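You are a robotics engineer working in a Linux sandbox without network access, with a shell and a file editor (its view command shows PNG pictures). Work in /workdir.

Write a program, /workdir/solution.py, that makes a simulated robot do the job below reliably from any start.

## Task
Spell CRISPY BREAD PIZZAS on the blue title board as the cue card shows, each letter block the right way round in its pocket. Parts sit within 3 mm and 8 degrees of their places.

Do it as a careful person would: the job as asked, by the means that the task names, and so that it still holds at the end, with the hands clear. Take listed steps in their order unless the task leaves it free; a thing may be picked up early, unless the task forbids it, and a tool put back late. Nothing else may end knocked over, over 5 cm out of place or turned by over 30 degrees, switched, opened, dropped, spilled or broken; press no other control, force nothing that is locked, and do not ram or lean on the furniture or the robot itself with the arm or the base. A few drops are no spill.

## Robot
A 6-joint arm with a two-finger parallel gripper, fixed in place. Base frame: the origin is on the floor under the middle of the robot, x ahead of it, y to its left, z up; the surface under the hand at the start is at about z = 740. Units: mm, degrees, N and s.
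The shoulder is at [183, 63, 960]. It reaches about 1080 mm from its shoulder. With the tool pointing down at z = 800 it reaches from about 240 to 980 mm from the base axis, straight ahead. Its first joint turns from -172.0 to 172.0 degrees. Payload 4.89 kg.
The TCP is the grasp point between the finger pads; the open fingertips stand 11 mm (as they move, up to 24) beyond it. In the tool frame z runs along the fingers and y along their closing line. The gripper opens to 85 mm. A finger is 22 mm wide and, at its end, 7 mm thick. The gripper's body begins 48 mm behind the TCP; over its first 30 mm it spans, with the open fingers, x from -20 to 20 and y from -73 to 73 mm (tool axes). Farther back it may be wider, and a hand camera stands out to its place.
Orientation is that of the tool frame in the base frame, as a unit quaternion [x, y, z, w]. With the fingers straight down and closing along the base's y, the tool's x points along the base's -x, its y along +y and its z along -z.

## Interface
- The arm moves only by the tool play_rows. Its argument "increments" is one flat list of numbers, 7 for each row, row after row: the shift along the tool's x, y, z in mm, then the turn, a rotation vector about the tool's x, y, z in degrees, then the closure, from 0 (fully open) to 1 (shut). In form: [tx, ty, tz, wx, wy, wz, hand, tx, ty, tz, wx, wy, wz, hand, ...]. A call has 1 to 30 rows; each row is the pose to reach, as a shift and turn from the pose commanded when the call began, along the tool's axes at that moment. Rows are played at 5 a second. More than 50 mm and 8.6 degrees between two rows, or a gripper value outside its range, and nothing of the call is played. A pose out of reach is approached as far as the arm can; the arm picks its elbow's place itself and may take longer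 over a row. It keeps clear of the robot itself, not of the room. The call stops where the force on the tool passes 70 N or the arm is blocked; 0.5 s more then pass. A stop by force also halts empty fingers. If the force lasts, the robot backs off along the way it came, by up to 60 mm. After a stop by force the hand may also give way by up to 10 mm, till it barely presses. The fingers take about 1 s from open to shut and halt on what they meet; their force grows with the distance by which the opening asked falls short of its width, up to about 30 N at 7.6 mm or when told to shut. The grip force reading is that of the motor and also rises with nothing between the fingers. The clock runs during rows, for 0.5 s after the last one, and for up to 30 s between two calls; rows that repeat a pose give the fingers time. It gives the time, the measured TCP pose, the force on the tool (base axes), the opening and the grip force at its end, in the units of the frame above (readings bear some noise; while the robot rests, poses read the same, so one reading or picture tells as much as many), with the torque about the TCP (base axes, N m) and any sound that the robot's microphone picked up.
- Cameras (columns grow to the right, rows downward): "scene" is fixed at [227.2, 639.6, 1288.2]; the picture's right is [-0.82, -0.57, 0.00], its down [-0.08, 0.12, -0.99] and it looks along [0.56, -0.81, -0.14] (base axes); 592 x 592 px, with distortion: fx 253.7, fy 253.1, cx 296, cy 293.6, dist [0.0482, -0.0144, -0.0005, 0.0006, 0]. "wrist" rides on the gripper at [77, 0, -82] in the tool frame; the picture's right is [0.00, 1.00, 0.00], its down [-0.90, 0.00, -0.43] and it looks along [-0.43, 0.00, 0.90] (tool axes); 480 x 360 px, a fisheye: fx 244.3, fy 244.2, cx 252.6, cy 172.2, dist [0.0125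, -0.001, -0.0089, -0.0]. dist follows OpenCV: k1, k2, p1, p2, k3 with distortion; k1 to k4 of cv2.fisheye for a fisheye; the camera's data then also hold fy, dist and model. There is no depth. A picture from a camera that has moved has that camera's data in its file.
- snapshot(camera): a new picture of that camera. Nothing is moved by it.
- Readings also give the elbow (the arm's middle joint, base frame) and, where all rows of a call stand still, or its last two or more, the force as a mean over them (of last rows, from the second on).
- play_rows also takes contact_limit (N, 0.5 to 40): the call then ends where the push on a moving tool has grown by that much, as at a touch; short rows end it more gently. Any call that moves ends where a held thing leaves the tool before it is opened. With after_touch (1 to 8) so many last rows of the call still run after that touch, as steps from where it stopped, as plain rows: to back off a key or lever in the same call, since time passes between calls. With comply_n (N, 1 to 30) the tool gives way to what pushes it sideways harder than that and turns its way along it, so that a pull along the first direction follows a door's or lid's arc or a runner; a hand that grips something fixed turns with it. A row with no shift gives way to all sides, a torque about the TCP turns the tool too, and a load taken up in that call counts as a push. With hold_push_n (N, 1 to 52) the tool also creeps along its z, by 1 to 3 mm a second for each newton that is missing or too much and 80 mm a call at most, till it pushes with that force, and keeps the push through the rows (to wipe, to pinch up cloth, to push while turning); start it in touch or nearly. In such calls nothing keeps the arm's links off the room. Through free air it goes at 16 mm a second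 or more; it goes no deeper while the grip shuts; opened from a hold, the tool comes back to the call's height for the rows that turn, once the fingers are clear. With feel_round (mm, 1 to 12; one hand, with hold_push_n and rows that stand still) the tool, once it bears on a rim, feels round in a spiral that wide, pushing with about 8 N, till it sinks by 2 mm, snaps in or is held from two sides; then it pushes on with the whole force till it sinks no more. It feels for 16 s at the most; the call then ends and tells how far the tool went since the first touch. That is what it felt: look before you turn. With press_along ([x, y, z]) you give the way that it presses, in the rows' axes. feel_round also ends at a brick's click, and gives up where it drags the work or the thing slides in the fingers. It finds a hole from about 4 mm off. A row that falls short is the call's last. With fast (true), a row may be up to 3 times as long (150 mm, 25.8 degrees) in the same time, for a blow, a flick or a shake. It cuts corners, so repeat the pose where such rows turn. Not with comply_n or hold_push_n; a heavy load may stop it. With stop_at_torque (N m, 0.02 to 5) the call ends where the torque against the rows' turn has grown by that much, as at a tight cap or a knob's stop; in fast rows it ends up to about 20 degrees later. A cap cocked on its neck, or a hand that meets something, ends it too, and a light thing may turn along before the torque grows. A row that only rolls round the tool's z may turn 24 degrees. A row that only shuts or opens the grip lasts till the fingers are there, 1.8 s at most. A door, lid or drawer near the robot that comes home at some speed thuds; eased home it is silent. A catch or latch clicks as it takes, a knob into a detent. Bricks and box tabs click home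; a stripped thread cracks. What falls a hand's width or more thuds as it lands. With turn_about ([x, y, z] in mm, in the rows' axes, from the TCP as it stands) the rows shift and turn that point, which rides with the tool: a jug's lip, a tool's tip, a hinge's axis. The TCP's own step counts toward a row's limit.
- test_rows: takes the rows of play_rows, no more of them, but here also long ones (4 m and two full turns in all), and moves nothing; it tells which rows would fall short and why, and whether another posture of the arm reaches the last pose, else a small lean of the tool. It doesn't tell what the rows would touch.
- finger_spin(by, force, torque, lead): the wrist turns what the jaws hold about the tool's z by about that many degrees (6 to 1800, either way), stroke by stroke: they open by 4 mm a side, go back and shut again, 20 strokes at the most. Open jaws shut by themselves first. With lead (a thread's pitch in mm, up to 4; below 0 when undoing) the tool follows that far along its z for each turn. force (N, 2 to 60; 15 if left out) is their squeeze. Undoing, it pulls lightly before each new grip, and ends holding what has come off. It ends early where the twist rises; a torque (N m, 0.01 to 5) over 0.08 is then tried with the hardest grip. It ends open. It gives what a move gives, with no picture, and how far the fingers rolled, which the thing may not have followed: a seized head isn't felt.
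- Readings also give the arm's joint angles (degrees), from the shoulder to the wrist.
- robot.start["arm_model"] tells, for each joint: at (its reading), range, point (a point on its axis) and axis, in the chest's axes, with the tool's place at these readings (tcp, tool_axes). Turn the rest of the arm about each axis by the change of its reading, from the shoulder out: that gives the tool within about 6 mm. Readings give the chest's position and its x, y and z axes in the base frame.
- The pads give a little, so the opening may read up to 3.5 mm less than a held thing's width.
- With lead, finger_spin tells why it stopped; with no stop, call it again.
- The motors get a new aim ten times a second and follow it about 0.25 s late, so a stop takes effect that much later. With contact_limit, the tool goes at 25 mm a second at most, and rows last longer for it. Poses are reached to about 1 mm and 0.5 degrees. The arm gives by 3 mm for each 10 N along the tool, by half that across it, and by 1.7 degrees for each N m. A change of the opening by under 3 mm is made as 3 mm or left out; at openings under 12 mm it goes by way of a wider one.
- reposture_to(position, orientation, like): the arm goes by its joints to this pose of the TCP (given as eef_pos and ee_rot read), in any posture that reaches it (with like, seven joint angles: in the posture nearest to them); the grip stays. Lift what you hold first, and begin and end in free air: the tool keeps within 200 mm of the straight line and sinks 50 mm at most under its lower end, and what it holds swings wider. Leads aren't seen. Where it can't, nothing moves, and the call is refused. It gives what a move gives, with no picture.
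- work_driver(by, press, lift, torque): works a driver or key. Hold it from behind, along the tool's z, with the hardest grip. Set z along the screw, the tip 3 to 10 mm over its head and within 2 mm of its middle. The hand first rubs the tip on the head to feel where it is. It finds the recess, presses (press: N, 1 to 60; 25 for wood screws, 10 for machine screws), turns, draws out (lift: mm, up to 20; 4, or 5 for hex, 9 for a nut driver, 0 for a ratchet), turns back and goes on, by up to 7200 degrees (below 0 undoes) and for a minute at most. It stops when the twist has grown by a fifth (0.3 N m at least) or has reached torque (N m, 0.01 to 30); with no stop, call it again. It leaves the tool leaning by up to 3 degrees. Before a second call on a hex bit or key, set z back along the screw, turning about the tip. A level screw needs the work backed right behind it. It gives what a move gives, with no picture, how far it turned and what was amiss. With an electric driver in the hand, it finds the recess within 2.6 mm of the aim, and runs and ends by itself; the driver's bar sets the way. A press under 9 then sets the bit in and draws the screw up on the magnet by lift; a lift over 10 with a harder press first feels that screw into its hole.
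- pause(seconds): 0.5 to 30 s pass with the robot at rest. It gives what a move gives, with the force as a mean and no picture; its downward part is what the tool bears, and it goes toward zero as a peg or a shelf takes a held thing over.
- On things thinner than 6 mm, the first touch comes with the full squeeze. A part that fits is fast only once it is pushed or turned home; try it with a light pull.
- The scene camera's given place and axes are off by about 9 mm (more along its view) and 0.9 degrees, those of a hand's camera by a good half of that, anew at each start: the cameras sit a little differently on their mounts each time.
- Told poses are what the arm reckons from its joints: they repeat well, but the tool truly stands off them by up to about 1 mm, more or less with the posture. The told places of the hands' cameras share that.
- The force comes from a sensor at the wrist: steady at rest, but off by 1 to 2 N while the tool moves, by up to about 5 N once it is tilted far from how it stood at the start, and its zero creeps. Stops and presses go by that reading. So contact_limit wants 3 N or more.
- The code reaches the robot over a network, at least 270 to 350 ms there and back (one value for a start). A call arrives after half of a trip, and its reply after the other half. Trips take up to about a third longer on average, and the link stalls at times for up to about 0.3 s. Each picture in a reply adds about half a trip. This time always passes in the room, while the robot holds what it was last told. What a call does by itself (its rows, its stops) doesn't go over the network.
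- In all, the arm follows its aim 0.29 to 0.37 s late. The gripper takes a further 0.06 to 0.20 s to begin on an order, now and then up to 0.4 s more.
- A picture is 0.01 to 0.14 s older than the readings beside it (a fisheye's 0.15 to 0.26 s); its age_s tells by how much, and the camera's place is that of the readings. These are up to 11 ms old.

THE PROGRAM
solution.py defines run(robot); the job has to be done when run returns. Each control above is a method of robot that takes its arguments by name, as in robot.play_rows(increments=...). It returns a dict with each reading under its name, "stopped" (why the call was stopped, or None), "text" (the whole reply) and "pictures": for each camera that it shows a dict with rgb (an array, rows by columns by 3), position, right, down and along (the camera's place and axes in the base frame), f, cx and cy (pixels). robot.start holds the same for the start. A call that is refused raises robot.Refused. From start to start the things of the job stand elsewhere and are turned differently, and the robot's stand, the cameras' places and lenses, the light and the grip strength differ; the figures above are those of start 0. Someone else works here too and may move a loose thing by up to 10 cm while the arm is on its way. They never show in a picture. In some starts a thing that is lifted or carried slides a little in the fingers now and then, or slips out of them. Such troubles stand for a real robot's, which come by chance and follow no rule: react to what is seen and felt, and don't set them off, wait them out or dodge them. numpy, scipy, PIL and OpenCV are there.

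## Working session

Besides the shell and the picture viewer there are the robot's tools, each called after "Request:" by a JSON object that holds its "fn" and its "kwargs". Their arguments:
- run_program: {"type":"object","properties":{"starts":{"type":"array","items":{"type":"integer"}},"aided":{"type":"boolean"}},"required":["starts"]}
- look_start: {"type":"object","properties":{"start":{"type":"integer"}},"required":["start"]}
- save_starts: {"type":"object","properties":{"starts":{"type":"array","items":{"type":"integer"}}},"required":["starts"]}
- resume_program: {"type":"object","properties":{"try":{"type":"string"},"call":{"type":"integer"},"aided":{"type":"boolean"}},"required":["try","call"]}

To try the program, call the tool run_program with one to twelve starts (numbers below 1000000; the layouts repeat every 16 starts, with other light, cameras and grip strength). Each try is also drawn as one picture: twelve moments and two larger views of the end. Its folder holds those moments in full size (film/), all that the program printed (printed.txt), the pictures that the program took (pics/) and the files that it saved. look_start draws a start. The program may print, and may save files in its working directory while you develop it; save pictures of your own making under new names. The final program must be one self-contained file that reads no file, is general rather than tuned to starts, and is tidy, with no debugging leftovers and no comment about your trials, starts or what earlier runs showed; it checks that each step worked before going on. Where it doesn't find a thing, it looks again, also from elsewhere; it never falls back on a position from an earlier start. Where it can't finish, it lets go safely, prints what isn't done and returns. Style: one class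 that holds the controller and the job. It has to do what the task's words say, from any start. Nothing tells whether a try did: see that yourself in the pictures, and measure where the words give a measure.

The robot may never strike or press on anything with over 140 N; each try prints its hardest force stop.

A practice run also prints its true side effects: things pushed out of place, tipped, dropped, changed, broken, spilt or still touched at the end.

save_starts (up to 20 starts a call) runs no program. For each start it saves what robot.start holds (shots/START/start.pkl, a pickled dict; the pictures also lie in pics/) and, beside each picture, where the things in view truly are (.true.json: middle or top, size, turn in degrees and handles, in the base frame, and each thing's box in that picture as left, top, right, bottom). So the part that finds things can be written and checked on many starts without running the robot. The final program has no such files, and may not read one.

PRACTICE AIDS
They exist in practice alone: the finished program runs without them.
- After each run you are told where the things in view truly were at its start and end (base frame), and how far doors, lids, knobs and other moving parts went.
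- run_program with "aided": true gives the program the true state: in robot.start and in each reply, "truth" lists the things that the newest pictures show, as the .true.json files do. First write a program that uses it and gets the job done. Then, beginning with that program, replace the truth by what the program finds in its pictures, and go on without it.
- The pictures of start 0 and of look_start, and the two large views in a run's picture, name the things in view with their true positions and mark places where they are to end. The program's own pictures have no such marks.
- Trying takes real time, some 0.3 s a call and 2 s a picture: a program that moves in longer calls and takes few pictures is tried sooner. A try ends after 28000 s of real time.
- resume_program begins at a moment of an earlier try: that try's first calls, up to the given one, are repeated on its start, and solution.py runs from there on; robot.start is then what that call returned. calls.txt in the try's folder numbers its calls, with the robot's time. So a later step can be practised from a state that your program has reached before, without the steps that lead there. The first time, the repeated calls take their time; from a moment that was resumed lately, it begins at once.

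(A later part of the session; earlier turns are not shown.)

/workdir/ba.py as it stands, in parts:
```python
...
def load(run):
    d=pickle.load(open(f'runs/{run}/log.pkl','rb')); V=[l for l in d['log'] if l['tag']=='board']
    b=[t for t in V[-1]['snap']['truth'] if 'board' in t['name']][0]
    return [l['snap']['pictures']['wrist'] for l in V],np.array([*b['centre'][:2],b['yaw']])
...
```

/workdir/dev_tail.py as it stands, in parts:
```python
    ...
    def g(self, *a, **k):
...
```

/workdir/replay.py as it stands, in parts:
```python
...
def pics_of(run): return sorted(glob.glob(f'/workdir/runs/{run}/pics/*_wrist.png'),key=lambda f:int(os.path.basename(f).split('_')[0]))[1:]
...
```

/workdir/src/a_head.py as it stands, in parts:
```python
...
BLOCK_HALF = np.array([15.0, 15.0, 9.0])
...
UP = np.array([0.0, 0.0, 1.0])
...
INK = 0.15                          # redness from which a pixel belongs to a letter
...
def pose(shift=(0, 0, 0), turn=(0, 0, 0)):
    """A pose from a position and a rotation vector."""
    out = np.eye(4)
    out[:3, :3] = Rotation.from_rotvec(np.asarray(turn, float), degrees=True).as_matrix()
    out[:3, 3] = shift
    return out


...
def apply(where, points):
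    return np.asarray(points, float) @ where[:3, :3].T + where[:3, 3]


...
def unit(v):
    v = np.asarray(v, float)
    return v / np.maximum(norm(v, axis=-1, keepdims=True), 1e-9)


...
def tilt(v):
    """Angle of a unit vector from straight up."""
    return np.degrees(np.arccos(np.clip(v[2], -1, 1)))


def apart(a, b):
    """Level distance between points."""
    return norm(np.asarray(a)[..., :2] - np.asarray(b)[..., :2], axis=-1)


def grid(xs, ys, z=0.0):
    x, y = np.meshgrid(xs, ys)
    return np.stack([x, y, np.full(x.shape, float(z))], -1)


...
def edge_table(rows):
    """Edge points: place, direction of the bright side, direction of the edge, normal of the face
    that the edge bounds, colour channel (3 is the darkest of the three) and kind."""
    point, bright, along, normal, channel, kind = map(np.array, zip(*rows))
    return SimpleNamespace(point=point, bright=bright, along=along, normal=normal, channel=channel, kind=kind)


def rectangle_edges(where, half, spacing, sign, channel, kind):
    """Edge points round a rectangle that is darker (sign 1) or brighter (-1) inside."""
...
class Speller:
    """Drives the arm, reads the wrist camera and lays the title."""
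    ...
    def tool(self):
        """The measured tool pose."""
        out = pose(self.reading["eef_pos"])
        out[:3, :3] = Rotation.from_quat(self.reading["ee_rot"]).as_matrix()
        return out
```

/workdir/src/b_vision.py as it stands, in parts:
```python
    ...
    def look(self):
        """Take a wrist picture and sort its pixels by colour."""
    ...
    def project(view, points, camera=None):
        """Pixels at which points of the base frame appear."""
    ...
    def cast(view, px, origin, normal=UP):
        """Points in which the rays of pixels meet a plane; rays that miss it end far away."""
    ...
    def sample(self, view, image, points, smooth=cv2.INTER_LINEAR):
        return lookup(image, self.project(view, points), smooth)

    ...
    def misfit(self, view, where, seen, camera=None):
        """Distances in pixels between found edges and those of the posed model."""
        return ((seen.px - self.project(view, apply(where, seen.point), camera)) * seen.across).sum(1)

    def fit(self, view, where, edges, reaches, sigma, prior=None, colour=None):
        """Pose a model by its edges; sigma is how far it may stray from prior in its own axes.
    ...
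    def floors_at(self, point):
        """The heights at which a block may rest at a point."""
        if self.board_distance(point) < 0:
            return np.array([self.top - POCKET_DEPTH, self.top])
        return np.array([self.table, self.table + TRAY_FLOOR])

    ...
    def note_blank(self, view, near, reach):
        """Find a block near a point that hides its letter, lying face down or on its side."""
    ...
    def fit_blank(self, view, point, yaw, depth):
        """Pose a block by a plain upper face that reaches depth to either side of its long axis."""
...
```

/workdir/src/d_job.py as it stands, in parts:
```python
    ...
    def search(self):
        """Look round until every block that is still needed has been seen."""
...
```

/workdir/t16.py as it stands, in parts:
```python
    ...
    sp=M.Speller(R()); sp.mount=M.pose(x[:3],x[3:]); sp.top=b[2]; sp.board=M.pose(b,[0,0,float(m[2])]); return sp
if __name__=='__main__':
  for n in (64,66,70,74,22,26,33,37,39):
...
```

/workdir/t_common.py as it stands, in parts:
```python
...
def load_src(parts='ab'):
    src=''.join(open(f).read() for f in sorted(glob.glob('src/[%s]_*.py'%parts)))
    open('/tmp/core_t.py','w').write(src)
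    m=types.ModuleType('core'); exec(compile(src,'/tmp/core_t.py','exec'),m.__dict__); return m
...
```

View /workdir/m.png

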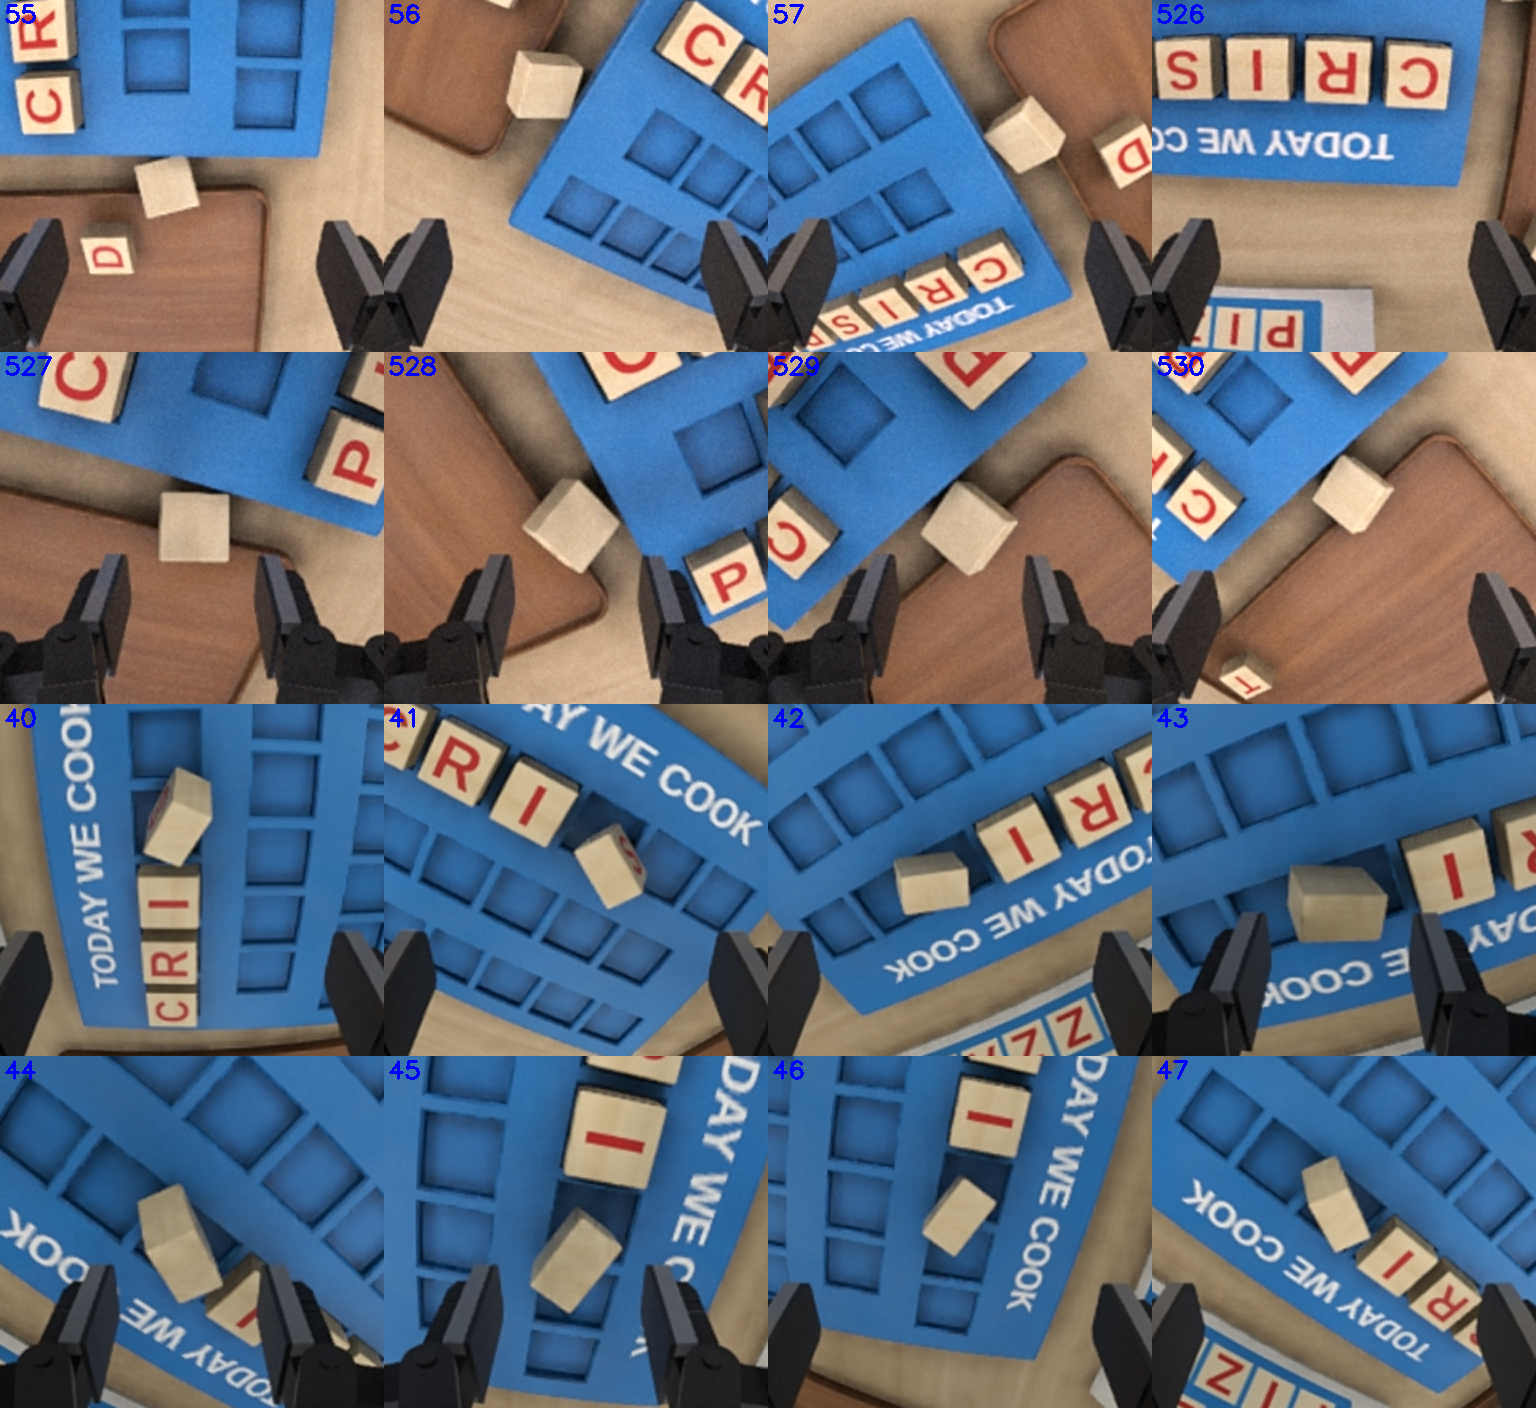

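```bash
cd /workdir && ls runs && cat t_common.py && python3 - <<'EOF'
import pickle
s,rec=pickle.load(open('runs/012_start28/rec.pkl','rb'))
for r in rec:
    if r[0]=='snap' and r[1] in (56,):
        for t in r[2]['truth']:
            if 'letter b' in str(t): print(t)
s,rec=pickle.load(open('runs/012_start37/rec.pkl','rb'))
for r in rec:
    if r[0]=='snap' and r[1] in (43,):
        for t in r[2]['truth']:
            if 'letter s' in str(t): print(t)
EOF
for r in runs/01[012]*; do echo $r; grep -n "> pick (None" $r/log.txt | cut -c1-90 | head -8; done
```

```text
002_start1
003_start4
004_start1
004_start12
004_start3
004_start7
005_start1
006_start7
007_start0
007_start1
007_start15
007_start4
008_start18
008_start19
008_start22
008_start24
008_start25
008_start27
008_start29
008_start30
009_start29
010_start29
010_start30
011_start21
011_start26
011_start28
011_start34
012_start28
012_start37
import pickle, glob, json, time, sys, types, numpy as np, cv2
np.set_printoptions(precision=2,suppress=True,linewidth=170)
def load_src(parts='ab'):
    src=''.join(open(f).read() for f in sorted(glob.glob('src/[%s]_*.py'%parts)))
    open('/tmp/core_t.py','w').write(src)
    m=types.ModuleType('core'); exec(compile(src,'/tmp/core_t.py','exec'),m.__dict__); return m
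class Fake:
    def __init__(s,start): s.start=start
    def snapshot(s,camera): return s.snap
def view_of(sp,l):
    sp.robot.snap=l['snap']; sp.reading=l['move']; return sp.look()
def mount_of(M,run):
    m,b,G=pickle.load(open(f'cal_{run}.pkl','rb')); return M.pose(m[:3],m[3:6]),M.pose([b[0],b[1],762],[0,0,b[2]])
{'name': 'letter b block', 'centre': [628.0, 86.0, 757.0], 'size': [30.0, 30.0, 18.0], 'yaw': 105.0, 'tilt': 149, 'foot_top_z': [740.0, 774.0]}
{'name': 'letter s block', 'centre': [791.0, -150.0, 775.0], 'size': [30.0, 30.0, 18.0], 'yaw': -99.0, 'tilt': 83, 'foot_top_z': [756.0, 794.0]}
runs/010_start29
28: > pick (None:P([508.3  48.2 755.3] y111.4 t90.0), grip(side 270 pitch 50 gap 44 z 23.0
71: > pick (None:P([ 549.4 -489.6  749.5] y64.5 t179.6), grip(side 90 pitch 140 gap 44 z 2
84: > pick (None:P([ 542.5 -498.2  755.4] y-55.1 t90.1), grip(side 90 pitch 50 gap 44 z 23
97: > pick (None:P([ 530.1 -456.3  754.7] y-84.9 t90.0), grip(side 90 pitch 50 gap 44 z 23
110: > pick (None:P([ 547.4 -455.9  750.7] y5.1 t0.2), grip(side 180 pitch 0 gap 44 z 23.0
runs/010_start30
35: > pick (None:P([590.1  59.6 754.7] y107.1 t90.3), grip(side 270 pitch 50 gap 44 z 23.0
runs/011_start21
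100: > pick (None:P([712.5  30.1 751. ] y79.4 t179.5), grip(side 180 pitch 140 gap 44 z 23
112: > pick (None:P([614.1  48.6 750.3] y84.2 t179.9), grip(side 180 pitch 140 gap 44 z 23
124: > pick (None:P([613.9  60.2 755.6] y-37.5 t89.9), grip(side 0 pitch 50 gap 44 z 23.0 
185: > pick (None:P([782.   72.  759.9] y28.6 t89.9), grip(side 90 pitch 50 gap 44 z 23.0 
197: > pick (None:P([608.   41.5 749.1] y-125.6 t0.3), grip(side 180 pitch 0 gap 44 z 23.0
209: > pick (None:P([595.9  30.  755. ] y75.0 t90.2), grip(side 180 pitch 50 gap 44 z 23.0
281: > pick (None:P([708.5 -95.6 777.2] y86.8 t89.7), grip(side 270 pitch 45 gap 44 z 23.0
330: > pick (None:P([ 737.6 -195.9  773.7] y175.6 t89.8), grip(side 270 pitch 50 gap 44 z 
runs/011_start26
runs/011_start28
52: > pick (None:P([713.8  80.2 755.7] y12.2 t90.1), grip(side 90 pitch 100 gap 44 z 27.0 
64: > pick (None:P([511.9 125.9 748.7] y-123.1 t0.2), grip(side 180 pitch 0 gap 44 z 23.0 
76: > pick (None:P([499.9 113.8 754.1] y82.5 t90.3), grip(side 180 pitch 50 gap 44 z 23.0 
91: > pick (None:P([588.5  51.9 775.3] y12.7 t89.8), grip(side 90 pitch 50 gap 44 z 23.0 r
107: > pick (None:P([518.4 126.3 749.6] y-123.2 t0.3), grip(side 180 pitch 0 gap 44 z 23.0
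119: > pick (None:P([505.7 120.1 753.9] y-75.5 t89.7), grip(side 180 pitch 50 gap 44 z 23.
131: > pick (None:P([506.1 137.9 754.6] y-123.0 t89.9), grip(side 90 pitch 50 gap 44 z 23.
159: > pick (None:P([476.3 117.  754.1] y130.5 t90.2), grip(side 270 pitch 50 gap 44 z 23.
runs/011_start34
32: > pick (None:P([728.7   3.4 756.1] y138.1 t90.1), grip(side 90 pitch 90 gap 44 z 23.0 
44: > pick (None:P([536.4  65.6 755.9] y164.9 t89.9), grip(side 270 pitch 50 gap 44 z 23.0
106: > pick (None:P([462.1  26.1 755.6] y151.8 t90.3), grip(side 90 pitch 50 gap 44 z 23.0
210: > pick (None:P([755.9  25.9 755.5] y12.8 t90.2), grip(side 90 pitch 50 gap 44 z 23.0 
405: > pick (None:P([667.   12.1 749.6] y78.6 t179.9), grip(side 180 pitch 140 gap 44 z 23
417: > pick (None:P([542.4  72.1 748.9] y-15.3 t179.8), grip(side 90 pitch 140 gap 44 z 23
429: > pick (None:P([548.1  90.2 756. ] y-29.6 t90.1), grip(side 180 pitch 45 gap 44 z 23.
441: > pick (None:P([554.6  84.1 749.6] y164.5 t0.2), grip(side 180 pitch 0 gap 44 z 23.0 
runs/012_start28
52: > pick (None:P([692.5  79.3 754.7] y-177.9 t90.1), grip(side 90 pitch 90 gap 44 z 23.0
64: > pick (None:P([512.1 125.8 755.4] y-92.9 t89.9), grip(side 90 pitch 45 gap 44 z 23.0 
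76: > pick (None:P([493.6 107.9 748.8] y-122.9 t0.4), grip(side 180 pitch 0 gap 44 z 23.0 
127: > pick (None:P([638.5  -9.3 776. ] y-77.5 t90.1), grip(side 90 pitch 50 gap 44 z 23.0
310: > pick (None:P([681.4 -47.1 765.9] y-3.0 t179.5), grip(side 90 pitch 140 gap 44 z 29.
531: > pick (None:P([568.9 -42.2 768.1] y178.2 t179.6), grip(side 270 pitch 140 gap 44 z 2
582: > pick (None:P([624.4 -65.1 765.8] y-91.2 t179.5), grip(side 180 pitch 140 gap 44 z 2
595: > pick (None:P([ 565.2 -119.4  765.6] y178.4 t179.7), grip(side 90 pitch 140 gap 44 z
runs/012_start37
30: > pick (None:P([809.7 -24.9 774.2] y178.8 t90.0), grip(side 90 pitch 50 gap 44 z 23.0 
161: > pick (None:P([ 790.3 -147.   778.9] y-114.5 t89.3), grip(side 90 pitch 85 gap 44 z 
180: > pick (None:P([ 790.3 -148.2  777.5] y-113.4 t88.9), grip(side 90 pitch 85 gap 44 z 
199: > pick (None:P([ 790.6 -148.2  777.4] y-112.9 t89.0), grip(side 90 pitch 85 gap 44 z 
216: > pick (None:P([ 791.3 -147.7  776.9] y-119.4 t89.5), grip(side 90 pitch 85 gap 44 z 
235: > pick (None:P([ 790.3 -148.3  777.3] y-112.6 t88.9), grip(side 90 pitch 85 gap 44 z 
254: > pick (None:P([ 790.6 -148.3  777.3] y-113.0 t89.0), grip(side 90 pitch 85 gap 44 z 
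281: > pick (None:P([ 790.8 -148.4  776.5] y-118.3 t89.6), grip(side 90 pitch 90 gap 44 z 
```

```bash
cd /workdir && grep -n "prior" src/*.py | head; cat > mk_blank.py <<'EOF'
"""Collects search and close-look pictures with the true hidden-letter blocks near the tool."""
from t_common import *
import re, replay, t16
M=t16.M; out=[]
for run in ['010_start29','010_start30','011_start21','011_start26','011_start28','011_start34','012_start28','012_start37']:
    start,rec=pickle.load(open(f'runs/{run}/rec.pkl','rb')); F=replay.pics_of(run)
    log=open(f'runs/{run}/log.txt').read()
    m=re.findall(r'adjust_mount -> True \[(.*?)\] P\(\[(.*?)\] y(\S+)',log)[-1]; x=np.array(m[0].split(),float); b=np.r_[np.array(m[1].split(),float),float(m[2])]
    info={}
    for l in log.splitlines():
        if mm:=re.search(r'observe.*pic (\d+) call \d+( held)?(?:.*board P\(\[(.*?)\] y(\S+))?',l):
            if mm[3]: b=np.r_[np.array(mm[3].split(),float),float(mm[4])]
            if not mm[2]: info[int(mm[1])]=b
    last=None
    for r in rec:
        if r[0]=='play': last=r[2]
        elif r[1] in info and r[1]<=len(F) and last['eef_pos'][2]<930:
            p=np.array(last['eef_pos']); T=r[2]['truth'] or []
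            if last['eef_pos'][2]-762<55: continue
            hid=[t for t in T if 'letter' in t['name'] and t.get('tilt',0)>45 and np.hypot(*(np.array(t['centre'])-p)[:2])<130]
            out.append(dict(run=run,n=r[1],file=F[r[1]-1],shot=r[2]['pictures']['wrist'],last={k:last[k] for k in ('eef_pos','ee_rot','finger_gap')},mount=x,board=info[r[1]],hid=hid,truth=T))
pickle.dump(out,open('blank_set.pkl','wb'))
import collections
c=collections.Counter((e['run'],e['hid'][0]['name'],tuple(np.round(np.array(e['hid'][0]['centre'])/8)*8),e['hid'][0]['tilt']//5*5) for e in out if e['hid'])
print(len(out),sum(c.values()))
for k,v in c.items(): print(k[0],k[1],[int(a) for a in k[2]],k[3],v)
EOF
python3 mk_blank.py
```

```text
src/b_vision.py:109:    def fit(self, view, where, edges, reaches, sigma, prior=None, colour=None):
src/b_vision.py:110:        """Pose a model by its edges; sigma is how far it may stray from prior in its own axes.
src/b_vision.py:113:        prior = where if prior is None else prior
src/b_vision.py:115:        x = np.r_[between(prior, where), 0.0]
src/b_vision.py:117:            seen = self.find_edges(view, prior @ pose(x[:3], x[3:6]), edges, reach, colour)
src/b_vision.py:123:                return self.misfit(view, prior @ pose(x[:3], x[3:6]), seen) - x[6] * swell
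src/b_vision.py:133:        return prior @ pose(x[:3], x[3:6]), seen
1753 512
010_start29 letter r block [504, 48, 752] 90 4
010_start29 letter z block [544, -488, 752] 180 4
010_start29 letter z block [544, -496, 752] 90 1
010_start29 letter z block [528, -456, 752] 90 1
010_start30 letter b block [592, 64, 752] 90 4
011_start21 letter b block [616, 48, 752] 180 1
011_start21 letter b block [616, 64, 752] 90 1
011_start21 letter e block [784, 72, 760] 90 4
011_start21 letter e block [592, 32, 752] 90 1
011_start21 letter d block [704, -96, 776] 90 4
011_start21 letter d block [600, -96, 752] 90 1
011_start21 letter d block [736, -192, 768] 90 17
011_start26 letter s block [720, -176, 776] 75 3
011_start28 letter i block [712, 80, 752] 90 4
011_start28 letter i block [512, 128, 752] 180 1
011_start28 letter i block [504, 112, 752] 90 1
011_start28 letter i block [592, 56, 776] 90 6
011_start28 letter i block [520, 128, 752] 180 1
011_start28 letter i block [504, 120, 752] 90 1
011_start28 letter i block [504, 136, 752] 90 1
011_start28 letter i block [480, 120, 752] 90 4
011_start28 letter y block [680, -280, 760] 90 4
011_start28 letter y block [472, -208, 752] 180 1
011_start28 letter y block [472, -168, 752] 90 1
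011_start28 letter y block [464, -200, 752] 90 1
011_start28 letter y block [464, -216, 752] 180 1
011_start28 letter y block [464, -208, 752] 90 2
011_start28 letter y block [448, -208, 752] 180 2
011_start28 letter y block [440, -216, 752] 90 1
011_start28 letter y block [440, -208, 752] 180 1
011_start28 letter y block [456, -208, 752] 90 1
011_start28 letter y block [464, -224, 752] 180 1
011_start28 letter y block [480, -216, 752] 90 1
011_start28 letter y block [464, -224, 752] 90 1
011_start28 letter y block [472, -216, 752] 180 1
011_start28 letter y block [456, -224, 752] 180 1
011_start28 letter y block [448, -224, 752] 90 1
011_start34 letter c block [728, 0, 752] 90 4
011_start34 letter c block [536, 64, 752] 90 1
011_start34 letter c block [464, 24, 752] 90 5
011_start34 letter b block [752, 24, 752] 90 4
011_start34 letter r block [704, -48, 776] 55 3
011_start34 letter z block [544, 72, 752] 180 1
011_start34 letter z block [544, 88, 752] 90 1
012_start28 letter i block [696, 80, 752] 90 4
012_start28 letter i block [512, 128, 752] 90 1
012_start28 letter i block [640, -8, 776] 90 4
012_start28 letter b block [624, 88, 760] 145 16
012_start28 letter b block [632, 88, 760] 145 281
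012_start37 letter c block [808, -24, 776] 90 4
012_start37 letter s block [792, -152, 776] 80 96
012_start37 letter s block [584, -152, 752] 90 1
```

```bash
cd /workdir && cat > t17.py <<'EOF'
from t_common import *
import collections, random
from types import SimpleNamespace
from itertools import product
M=load_src('abcd'); pose=M.pose; UP=M.UP; norm=M.norm
D=pickle.load(open('blank_set.pkl','rb'))
class R:
    Refused=KeyError
    def snapshot(s,**k): return dict(pictures=dict(wrist=dict(s.e['shot'],rgb=cv2.imread(s.e['file'])[...,::-1])))
r=R(); r.start=D[0]['last']; sp=M.Speller(r)
def at(e):
    r.e=e; sp.reading=e['last']; sp.mount=pose(e['mount'][:3],e['mount'][3:]); b=e['board']; sp.top=b[2]; sp.board=pose(b[:3],[0,0,b[3]]); sp.blocks=[]; sp.filled=set()
    return sp.look()
def subset(npos=12,nneg=120):
    random.seed(1); g=collections.defaultdict(list); neg=[]
    for e in D:
        if e['hid']:
            t=e['hid'][0]; near=np.hypot(*(np.array(t['centre'])-e['last']['eef_pos'])[:2])<60
            g[(e['run'],t['name'],t['tilt']//5,tuple(np.array(t['centre'])//20),near,e['last']['eef_pos'][2]<845)].append(e)
        else: neg.append(e)
    return [e for v in g.values() for e in random.sample(v,min(npos,len(v)))], random.sample(neg,nneg)
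def report(fn,pos,neg):
    t0=time.time(); rows=collections.defaultdict(list)
    for e in pos:
        v=at(e); t=e['hid'][0]; c=np.array(t['centre']); off=np.hypot(*(c-v.tool[:3,3])[:2]); close=v.tool[2,3]<845 and off<30
        b=fn(v,v.tool[:3,3] if not close else c+[3,-2,0],20 if close else 130)
        key=(e['run'][4:]+' '+t['name'][7]+' t%d'%(t['tilt']//10*10) if t['tilt'] not in (89,90,91,179,180) else 'level','close' if close else 'far' if off>60 else 'near')
        rows[key].append('-' if b is None else 'X' if norm(b.pose[:3,3]-c)>15 else '%.0f/%.0f'%(norm(b.pose[:3,3]-c),min(abs(M.tilt(b.pose[:3,2])-t['tilt']),abs(180-M.tilt(b.pose[:3,2])-t['tilt']))))
    for k in sorted(rows): print(k,' '.join(rows[k]))
    bad=[]
    for e in neg:
        v=at(e); b=fn(v,v.tool[:3,3],130)
        if b is not None: bad.append((e['run'],e['n'],b.pose[:3,3].round().tolist()))
    print('false',len(bad),bad[:8],'time %.2f'%((time.time()-t0)/(len(pos)+len(neg))))
if __name__=='__main__': report(sp.note_blank,*subset())
EOF
python3 t17.py
```

```text
('level', 'close') 1/0 1/1 1/1 1/1 1/0 0/0 2/0 1/0 1/1 - 1/0 - - - - 3/0 - - - 1/0 2/1 2/1 2/1 - - 3/0 1/0 1/0 1/0 2/0 1/0 1/0 2/1 1/0 2/1 1/0 2/1 1/0 1/0 2/1 1/0 1/0 2/0 1/0 1/1 1/0 1/0 1/1 1/1 0/0 1/0 1/1 1/0 1/0 1/0 - - 1/0
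('level', 'far') 0/0 2/0 1/0 1/0 1/0 1/0 1/0 1/0 - 1/0 0/0 1/0
('level', 'near') 1/0 1/0 2/0 1/0 2/0 2/0 1/0 1/1 1/0 2/0 2/0 2/1 2/0 6/89 3/0 3/0 3/0 2/0 3/0 3/0 2/0 1/0 1/0 2/0 2/0 1/0 3/0 2/0 1/0 2/0 1/0 1/0 1/0 0/0 1/0 1/0 1/0 1/0 2/0 1/0 2/0 1/1 3/0
('start26 s t70', 'close') -
('start26 s t70', 'near') - -
('start28 b t140', 'close') - - - - - - - - - - - -
('start28 b t140', 'far') - - - - - - - - - - - - - - - - - - - - - - - -
('start28 b t140', 'near') - - - - - - - - - - - -
('start34 r t50', 'close') -
('start34 r t50', 'near') - -
('start37 s t80', 'close') - - - - - - - - - - - -
('start37 s t80', 'near') - - - - - - - 5/6 - 3/7 6/7 4/6
false 26 [('012_start28', 1311, [569.0, -43.0, 767.0]), ('011_start21', 11, [714.0, -364.0, 753.0]), ('011_start26', 12, [703.0, 140.0, 754.0]), ('012_start37', 144, [647.0, -363.0, 753.0]), ('011_start26', 11, [683.0, -335.0, 753.0]), ('012_start28', 733, [794.0, 254.0, 753.0]), ('011_start34', 13, [768.0, -517.0, 752.0]), ('012_start28', 215, [570.0, -43.0, 766.0])] time 0.16
```

```bash
cd /workdir && cat > t18.py <<'EOF'
from t17 import *
from t17 import sp as self
globals().update({k:getattr(M,k) for k in 'apply grid apart edge_table rectangle_edges BLOCK_HALF INK unit inv tilt'.split()})
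def box_edges(half):
    rows = list(rectangle_edges(pose(UP * (half[2] - 0.2)), half, 2.5, -1, 3, "face"))
    for yaw in range(0, 360, 90):
        width, depth = half[1::-1] if yaw % 180 else half[:2]
        side = pose(turn=UP * yaw) @ pose([0, -depth, 0], (90, 0, 0))
        rows += rectangle_edges(side, (width, half[2]), 2.5, -1, 3, "side")
    return rows
DBG=[]
def candidates(view, near, reach):
    pale, side = cv2.GaussianBlur(view.rgb.min(2), (0, 0), 0.7), np.arange(-reach - 24, reach + 25, 2.0)
    pale[cv2.dilate(view.redness, np.ones((5,5))) > INK] = 0
    guesses = []
    for yaw, depth in product(range(0, 180, 10), (15, 9)):
        points = apply(pose([*near[:2], self.top], UP * yaw), grid(side, side))
        patch = self.sample(view, pale, points)
        inside = cv2.erode(patch, np.ones((depth - 2, 13)))
        strips = cv2.blur(patch, (11, 1)), cv2.blur(patch, (1, depth - 4))
        outside = np.max([np.roll(strips[axis], sign * (half // 2 + 3), axis)
                          for axis, half in enumerate((depth, 15)) for sign in (-1, 1)], 0)
        contrast = (inside - outside) / (inside + 30) * (apart(points, near) < reach)
        contrast[self.sample(view, view.tint, points) > 0.03] = 0
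        best = np.unravel_index(contrast.argmax(), contrast.shape)
        guesses.append((contrast[best], yaw, depth, points[best]))
    return sorted(guesses, key=lambda guess: -guess[0])
if __name__=='__main__':
  pos,neg=subset(4)
  for e in pos:
    v=at(e); t=e['hid'][0]; c=np.array(t['centre']); off=np.hypot(*(c-v.tool[:3,3])[:2]); close=v.tool[2,3]<845 and off<30
    a=(v,v.tool[:3,3] if not close else c+[3,-2,0],20 if close else 130)
    if sp.note_blank(*a) is None:
        print(e['run'],e['n'],t['tilt'],'close' if close else int(off),[('%.2f'%g[0],g[1],g[2],int(apart(g[3],c))) for g in candidates(*a)[:4]])
EOF
python3 t18.py
```

```text
011_start21 72 90 close [('0.35', 90, 9, 19), ('0.16', 100, 9, 17), ('0.15', 80, 9, 17), ('0.12', 70, 9, 20)]
011_start21 95 90 close [('0.18', 80, 15, 12), ('0.18', 170, 15, 12), ('0.15', 0, 15, 12), ('0.15', 90, 15, 12)]
011_start21 88 90 close [('0.36', 80, 15, 6), ('0.36', 170, 15, 6), ('0.36', 0, 15, 6), ('0.36', 90, 15, 6)]
011_start21 89 90 close [('0.20', 0, 15, 12), ('0.20', 90, 15, 12), ('0.15', 80, 15, 12), ('0.15', 170, 15, 12)]
011_start21 83 90 close [('0.17', 80, 15, 12), ('0.17', 170, 15, 12), ('0.14', 0, 15, 12), ('0.14', 90, 15, 12)]
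011_start26 29 76 19 [('0.38', 0, 9, 62), ('0.38', 170, 9, 60), ('0.29', 140, 9, 14), ('0.27', 130, 9, 12)]
011_start26 28 76 19 [('0.32', 50, 15, 11), ('0.32', 140, 15, 11), ('0.26', 130, 9, 13), ('0.26', 140, 9, 12)]
011_start26 30 76 close [('0.00', 0, 15, 61), ('0.00', 0, 9, 61), ('0.00', 10, 15, 62), ('0.00', 10, 9, 62)]
011_start28 30 90 close [('0.13', 10, 15, 15), ('0.13', 100, 15, 15), ('0.08', 0, 9, 16), ('0.06', 0, 15, 16)]
011_start28 31 90 close [('0.00', 0, 15, 61), ('0.00', 0, 9, 61), ('0.00', 10, 15, 62), ('0.00', 10, 9, 62)]
011_start34 26 90 104 [('0.02', 130, 9, 161), ('0.02', 70, 9, 199), ('0.02', 30, 9, 198), ('0.01', 100, 9, 185)]
011_start34 77 58 10 [('0.21', 50, 9, 11), ('0.20', 60, 9, 9), ('0.17', 40, 9, 11), ('0.16', 20, 9, 4)]
011_start34 78 58 10 [('0.56', 40, 9, 16), ('0.42', 50, 9, 15), ('0.10', 30, 9, 16), ('0.02', 20, 9, 64)]
011_start34 79 58 close [('0.00', 0, 15, 61), ('0.00', 0, 9, 61), ('0.00', 10, 15, 62), ('0.00', 10, 9, 62)]
012_start28 36 90 close [('0.26', 100, 9, 18), ('0.20', 90, 9, 17), ('0.19', 40, 9, 17), ('0.18', 120, 9, 18)]
012_start28 587 149 37 [('0.43', 10, 15, 2), ('0.43', 100, 15, 2), ('0.39', 20, 15, 1), ('0.39', 110, 15, 1)]
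012_start28 458 149 45 [('0.39', 0, 15, 1), ('0.39', 90, 15, 1), ('0.39', 10, 15, 1), ('0.39', 100, 15, 1)]
012_start28 1307 149 43 [('0.47', 10, 15, 3), ('0.47', 100, 15, 3), ('0.47', 20, 15, 1), ('0.47', 110, 15, 1)]
012_start28 490 149 36 [('0.41', 0, 15, 1), ('0.41', 90, 15, 1), ('0.41', 10, 15, 2), ('0.41', 100, 15, 2)]
012_start28 342 149 129 [('0.53', 20, 15, 2), ('0.53', 110, 15, 2), ('0.51', 10, 15, 2), ('0.51', 100, 15, 2)]
012_start28 1116 149 129 [('0.52', 20, 15, 3), ('0.52', 110, 15, 3), ('0.52', 10, 15, 1), ('0.52', 100, 15, 1)]
012_start28 638 149 107 [('0.30', 0, 15, 0), ('0.30', 90, 15, 0), ('0.30', 10, 15, 1), ('0.30', 100, 15, 1)]
012_start28 252 149 129 [('0.52', 10, 15, 1), ('0.52', 100, 15, 1), ('0.47', 20, 15, 3), ('0.47', 110, 15, 3)]
012_start28 169 149 128 [('0.38', 0, 15, 0), ('0.38', 90, 15, 0), ('0.36', 10, 15, 2), ('0.36', 100, 15, 2)]
012_start28 272 149 106 [('0.39', 0, 15, 2), ('0.39', 90, 15, 2), ('0.38', 10, 15, 3), ('0.38', 100, 15, 3)]
012_start28 160 149 64 [('0.41', 10, 15, 3), ('0.41', 100, 15, 3), ('0.37', 20, 15, 1), ('0.37', 110, 15, 1)]
012_start28 1159 149 107 [('0.39', 20, 15, 1), ('0.39', 110, 15, 1), ('0.39', 10, 15, 0), ('0.39', 100, 15, 0)]
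012_start28 527 149 close [('0.44', 20, 15, 2), ('0.44', 110, 15, 2), ('0.43', 10, 15, 1), ('0.43', 100, 15, 1)]
012_start28 1225 149 close [('0.43', 20, 15, 2), ('0.43', 110, 15, 2), ('0.42', 10, 15, 1), ('0.42', 100, 15, 1)]
012_start28 1226 149 close [('0.37', 20, 15, 2), ('0.37', 110, 15, 2), ('0.25', 10, 15, 3), ('0.25', 100, 15, 3)]
012_start28 592 149 close [('0.38', 20, 15, 2), ('0.38', 110, 15, 2), ('0.30', 10, 15, 3), ('0.30', 100, 15, 3)]
012_start37 16 90 close [('0.17', 0, 9, 18), ('0.13', 10, 9, 19), ('0.08', 140, 9, 17), ('0.08', 160, 9, 19)]
012_start37 73 83 1 [('0.35', 60, 9, 8), ('0.33', 70, 9, 9), ('0.29', 50, 9, 9), ('0.22', 40, 9, 9)]
012_start37 47 83 3 [('0.15', 80, 9, 14), ('0.11', 60, 9, 14), ('0.11', 40, 9, 15), ('0.11', 70, 9, 15)]
012_start37 64 83 close [('0.14', 90, 9, 18), ('0.14', 80, 9, 19), ('0.07', 70, 9, 18), ('0.07', 20, 9, 7)]
012_start37 78 83 close [('0.21', 90, 9, 19), ('0.15', 80, 9, 18), ('0.07', 30, 9, 7), ('0.06', 20, 9, 6)]
012_start37 116 83 close [('0.01', 10, 9, 16), ('0.00', 80, 15, 13), ('0.00', 170, 15, 13), ('0.00', 0, 15, 61)]
012_start37 135 83 close [('0.00', 0, 15, 61), ('0.00', 0, 9, 61), ('0.00', 10, 15, 62), ('0.00', 10, 9, 62)]
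```

```bash
cd /workdir && cat > t19.py <<'EOF'
from t18 import *
P=dict(lean=15,sig=10,need=0.9,show=False)
def blank_half(depth): return np.array([BLOCK_HALF[0], depth, BLOCK_HALF[1:].sum() - depth])
EDGES={d:edge_table(box_edges(blank_half(d))) for d in (9,15)}
def note_blank(view, near, reach):
    pale, side = cv2.GaussianBlur(view.rgb.min(2), (0, 0), 0.7), np.arange(-reach - 24, reach + 25, 2.0)
    pale[view.redness > INK] = 0
    guesses = []
    for yaw, depth in product(range(0, 180, 10), (15, 9)):
        if depth==15 and yaw>=90: continue
        height=self.floors_at(near).mean() + 2*blank_half(depth)[2]
        points = apply(pose([*near[:2], height], UP * yaw), grid(side, side))
        patch = self.sample(view, pale, points)
        inside = cv2.erode(patch, np.ones((depth - 2, 13)))
        strips = cv2.blur(patch, (11, 1)), cv2.blur(patch, (1, depth - 4))
        outside = np.max([np.roll(strips[axis], sign * (half // 2 + 3), axis)
                          for axis, half in enumerate((depth, 15)) for sign in (-1, 1)], 0)
        contrast = (inside - outside) / (inside + 30) * (apart(points, near) < reach)
        contrast[self.sample(view, view.tint, points) > 0.03] = 0
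        best = np.unravel_index(contrast.argmax(), contrast.shape)
        guesses.append((contrast[best], yaw, depth, points[best]))
    found=[]
    for contrast, yaw, depth, point in sorted(guesses, key=lambda guess: -guess[0])[:4]:
        if contrast<=0.04: break
        b=self.fit_blank(view, point, yaw, depth)
        if b is not None and not P['show']: return b
        half=blank_half(depth); edges=EDGES[depth]
        place = self.cast(view, self.project(view, point), UP * (self.floors_at(point).mean() + 2*half[2]))
        L=P['lean']
        for lean in ((0,0,0),(L,0,0),(-L,0,0),(0,L,0),(0,-L,0)):
            w=pose(place,UP*yaw)@pose(turn=lean)@pose(-UP*half[2])
            where,seen=self.fit(view,w,edges,(4,3,2,1.5),(9,9,4,P['sig'],P['sig'],9))
            eye=unit(apply(inv(where),view.camera[:3,3])-edges.point)
            outline=(((eye*edges.normal).sum(1)>0.2)&((eye*edges.bright).sum(1)>0.02)|(edges.kind=='face'))
            err=self.misfit(view,where,seen)
            score=np.exp(-(err/0.8)**2).sum()
            found.append((score/outline.sum(),score/(edges.kind=='face').sum(),depth,where))
    if not found: return None
    s,s2,depth,where=max(found,key=lambda f:f[0])
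    DBG.append((s,s2))
    if s<P['need']: return None
    return SimpleNamespace(letter=None,pose=where@pose(turn=(180 if depth==15 else 90,0,0)),s=s)
if __name__=='__main__':
  pos,neg=subset(3,60); P.update(need=0,show=True)
  for e in pos:
    v=at(e); t=e['hid'][0]; c=np.array(t['centre']); off=np.hypot(*(c-v.tool[:3,3])[:2]); close=v.tool[2,3]<845 and off<30
    a=(v,v.tool[:3,3] if not close else c+[3,-2,0],20 if close else 130)
    if sp.note_blank(*a) is not None and random.random()<0.8: continue
    b=note_blank(*a)
    print(e['run'],e['n'],t['tilt'],'close' if close else int(off),None if b is None else ('%.2f %.2f'%DBG[-1],(b.pose[:3,3]-c).round().tolist(),round(tilt(b.pose[:3,2]))))
  DBG.clear()
  for e in neg:
    v=at(e); b=note_blank(v,v.tool[:3,3],130)
    if b is not None and b.s>0.4: print('neg',e['run'],e['n'],'%.2f %.2f'%DBG[-1],b.pose[:3,3])
EOF
time python3 t19.py
```

```text
010_start29 16 90 close ('0.55 0.92', [1.0, -1.0, 0.0], 91)
010_start29 23 180 25 ('1.11 1.20', [1.0, 1.0, 0.0], 178)
010_start29 28 90 close ('0.72 0.72', [1.0, 3.0, 3.0], 74)
010_start29 30 90 close ('0.49 0.98', [0.0, 0.0, -0.0], 93)
011_start21 50 90 70 ('0.85 1.41', [0.0, -1.0, 1.0], 91)
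011_start21 52 90 close ('0.89 1.77', [0.0, -1.0, 0.0], 90)
011_start21 72 90 close ('0.70 1.39', [0.0, -1.0, 1.0], 88)
011_start21 86 90 0 ('0.99 1.78', [-0.0, -1.0, 1.0], 91)
011_start21 88 90 close ('0.67 0.67', [-0.0, -1.0, -1.0], 164)
011_start21 94 90 close ('0.90 1.81', [0.0, -0.0, 1.0], 89)
011_start21 95 90 close ('0.75 1.63', [-0.0, -1.0, 0.0], 90)
011_start26 29 76 19 ('1.03 1.88', [-0.0, 2.0, 2.0], 76)
011_start26 28 76 19 ('1.36 1.36', [-0.0, 2.0, 2.0], 74)
011_start26 30 76 close ('0.84 1.40', [-1.0, 2.0, 2.0], 76)
011_start28 19 90 3 ('0.68 1.14', [-2.0, -0.0, -0.0], 90)
011_start28 28 90 9 ('0.74 1.11', [-1.0, -0.0, -0.0], 91)
011_start28 29 90 9 ('0.87 1.88', [0.0, -1.0, -1.0], 91)
011_start28 31 90 close ('0.66 1.43', [-2.0, 0.0, -1.0], 90)
011_start28 30 90 close ('0.87 1.74', [-1.0, 0.0, -0.0], 91)
011_start28 74 90 close ('0.59 0.98', [-1.0, 1.0, -1.0], 88)
011_start28 88 180 close ('0.69 1.03', [-0.0, 2.0, -2.0], 178)
011_start34 15 90 19 ('0.93 1.56', [1.0, 0.0, -1.0], 90)
011_start34 24 90 104 ('0.82 0.82', [2.0, -0.0, 1.0], 86)
011_start34 26 90 104 None
011_start34 70 90 70 ('0.80 1.68', [1.0, -1.0, -1.0], 89)
011_start34 77 58 10 ('0.74 1.61', [1.0, -0.0, -0.0], 57)
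011_start34 78 58 10 ('0.72 1.20', [2.0, -1.0, 3.0], 63)
011_start34 79 58 close None
012_start28 21 90 23 ('1.25 1.59', [-1.0, -1.0, -1.0], 90)
012_start28 36 90 close ('0.79 1.57', [-1.0, 0.0, 0.0], 90)
012_start28 1068 149 3 ('0.78 1.07', [-1.0, -1.0, -2.0], 149)
012_start28 66 149 46 ('0.75 1.31', [2.0, -2.0, -3.0], 151)
012_start28 587 149 37 ('0.50 0.68', [1.0, 2.0, -4.0], 173)
012_start28 1277 149 107 ('0.95 0.95', [-1.0, 1.0, -1.0], 153)
012_start28 495 149 80 ('0.81 0.81', [-2.0, 2.0, 1.0], 164)
012_start28 1111 149 108 ('0.60 0.83', [1.0, 2.0, -3.0], 170)
012_start28 476 149 77 ('0.54 0.74', [1.0, 0.0, -4.0], 163)
012_start28 272 149 106 ('0.66 0.66', [-0.0, 3.0, -5.0], 175)
012_start28 694 149 107 ('0.40 0.61', [54.0, 20.0, 4.0], 87)
012_start28 527 149 close ('0.80 0.80', [-1.0, -2.0, 0.0], 164)
012_start28 1226 149 close ('0.77 1.16', [-2.0, 1.0, -1.0], 154)
012_start28 1064 149 close ('0.85 1.17', [-2.0, 1.0, -0.0], 153)
012_start37 16 90 close ('0.66 1.10', [1.0, -0.0, 2.0], 90)
012_start37 40 83 18 ('0.80 1.19', [1.0, -0.0, 2.0], 82)
012_start37 69 83 43 ('0.90 1.95', [1.0, -1.0, -0.0], 83)
012_start37 77 83 close ('0.81 1.49', [1.0, -1.0, 1.0], 83)
012_start37 79 83 close ('0.86 0.95', [-0.0, 1.0, 4.0], 86)
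012_start37 58 83 close ('0.73 1.09', [-0.0, -1.0, 3.0], 81)
012_start37 137 90 close ('0.66 1.10', [0.0, 2.0, -1.0], 91)
neg 012_start28 87 0.61 0.63 [ 696.7  -399.42  755.66]
neg 012_start28 356 0.45 0.74 [ 543.96 -122.07  772.7 ]
neg 011_start21 64 0.42 0.70 [ 786.44 -241.45  771.71]
neg 012_start28 525 0.41 0.61 [619.87  64.95 773.7 ]
neg 012_start28 759 0.43 0.71 [ 544.31 -122.23  772.61]
neg 012_start28 861 0.43 0.64 [627.36  65.18 775.63]
neg 012_start28 363 0.44 0.44 [632.63  75.44 756.58]
neg 011_start34 50 0.50 0.84 [ 749.12 -508.84  755.43]
neg 012_start28 352 0.91 0.91 [626.56  83.42 757.75]
neg 011_start21 54 0.67 1.00 [608.11  42.25 747.4 ]
neg 012_start28 1163 0.43 0.64 [627.66  65.61 775.86]
neg 012_start28 260 0.51 0.51 [ 670.03 -176.71  774.57]
neg 012_start28 783 0.92 0.92 [627.15  84.36 757.25]
neg 011_start28 59 0.43 0.65 [600.92 -35.28 780.04]
real	0m45.500s
user	0m45.105s
sys	0m0.504s
```

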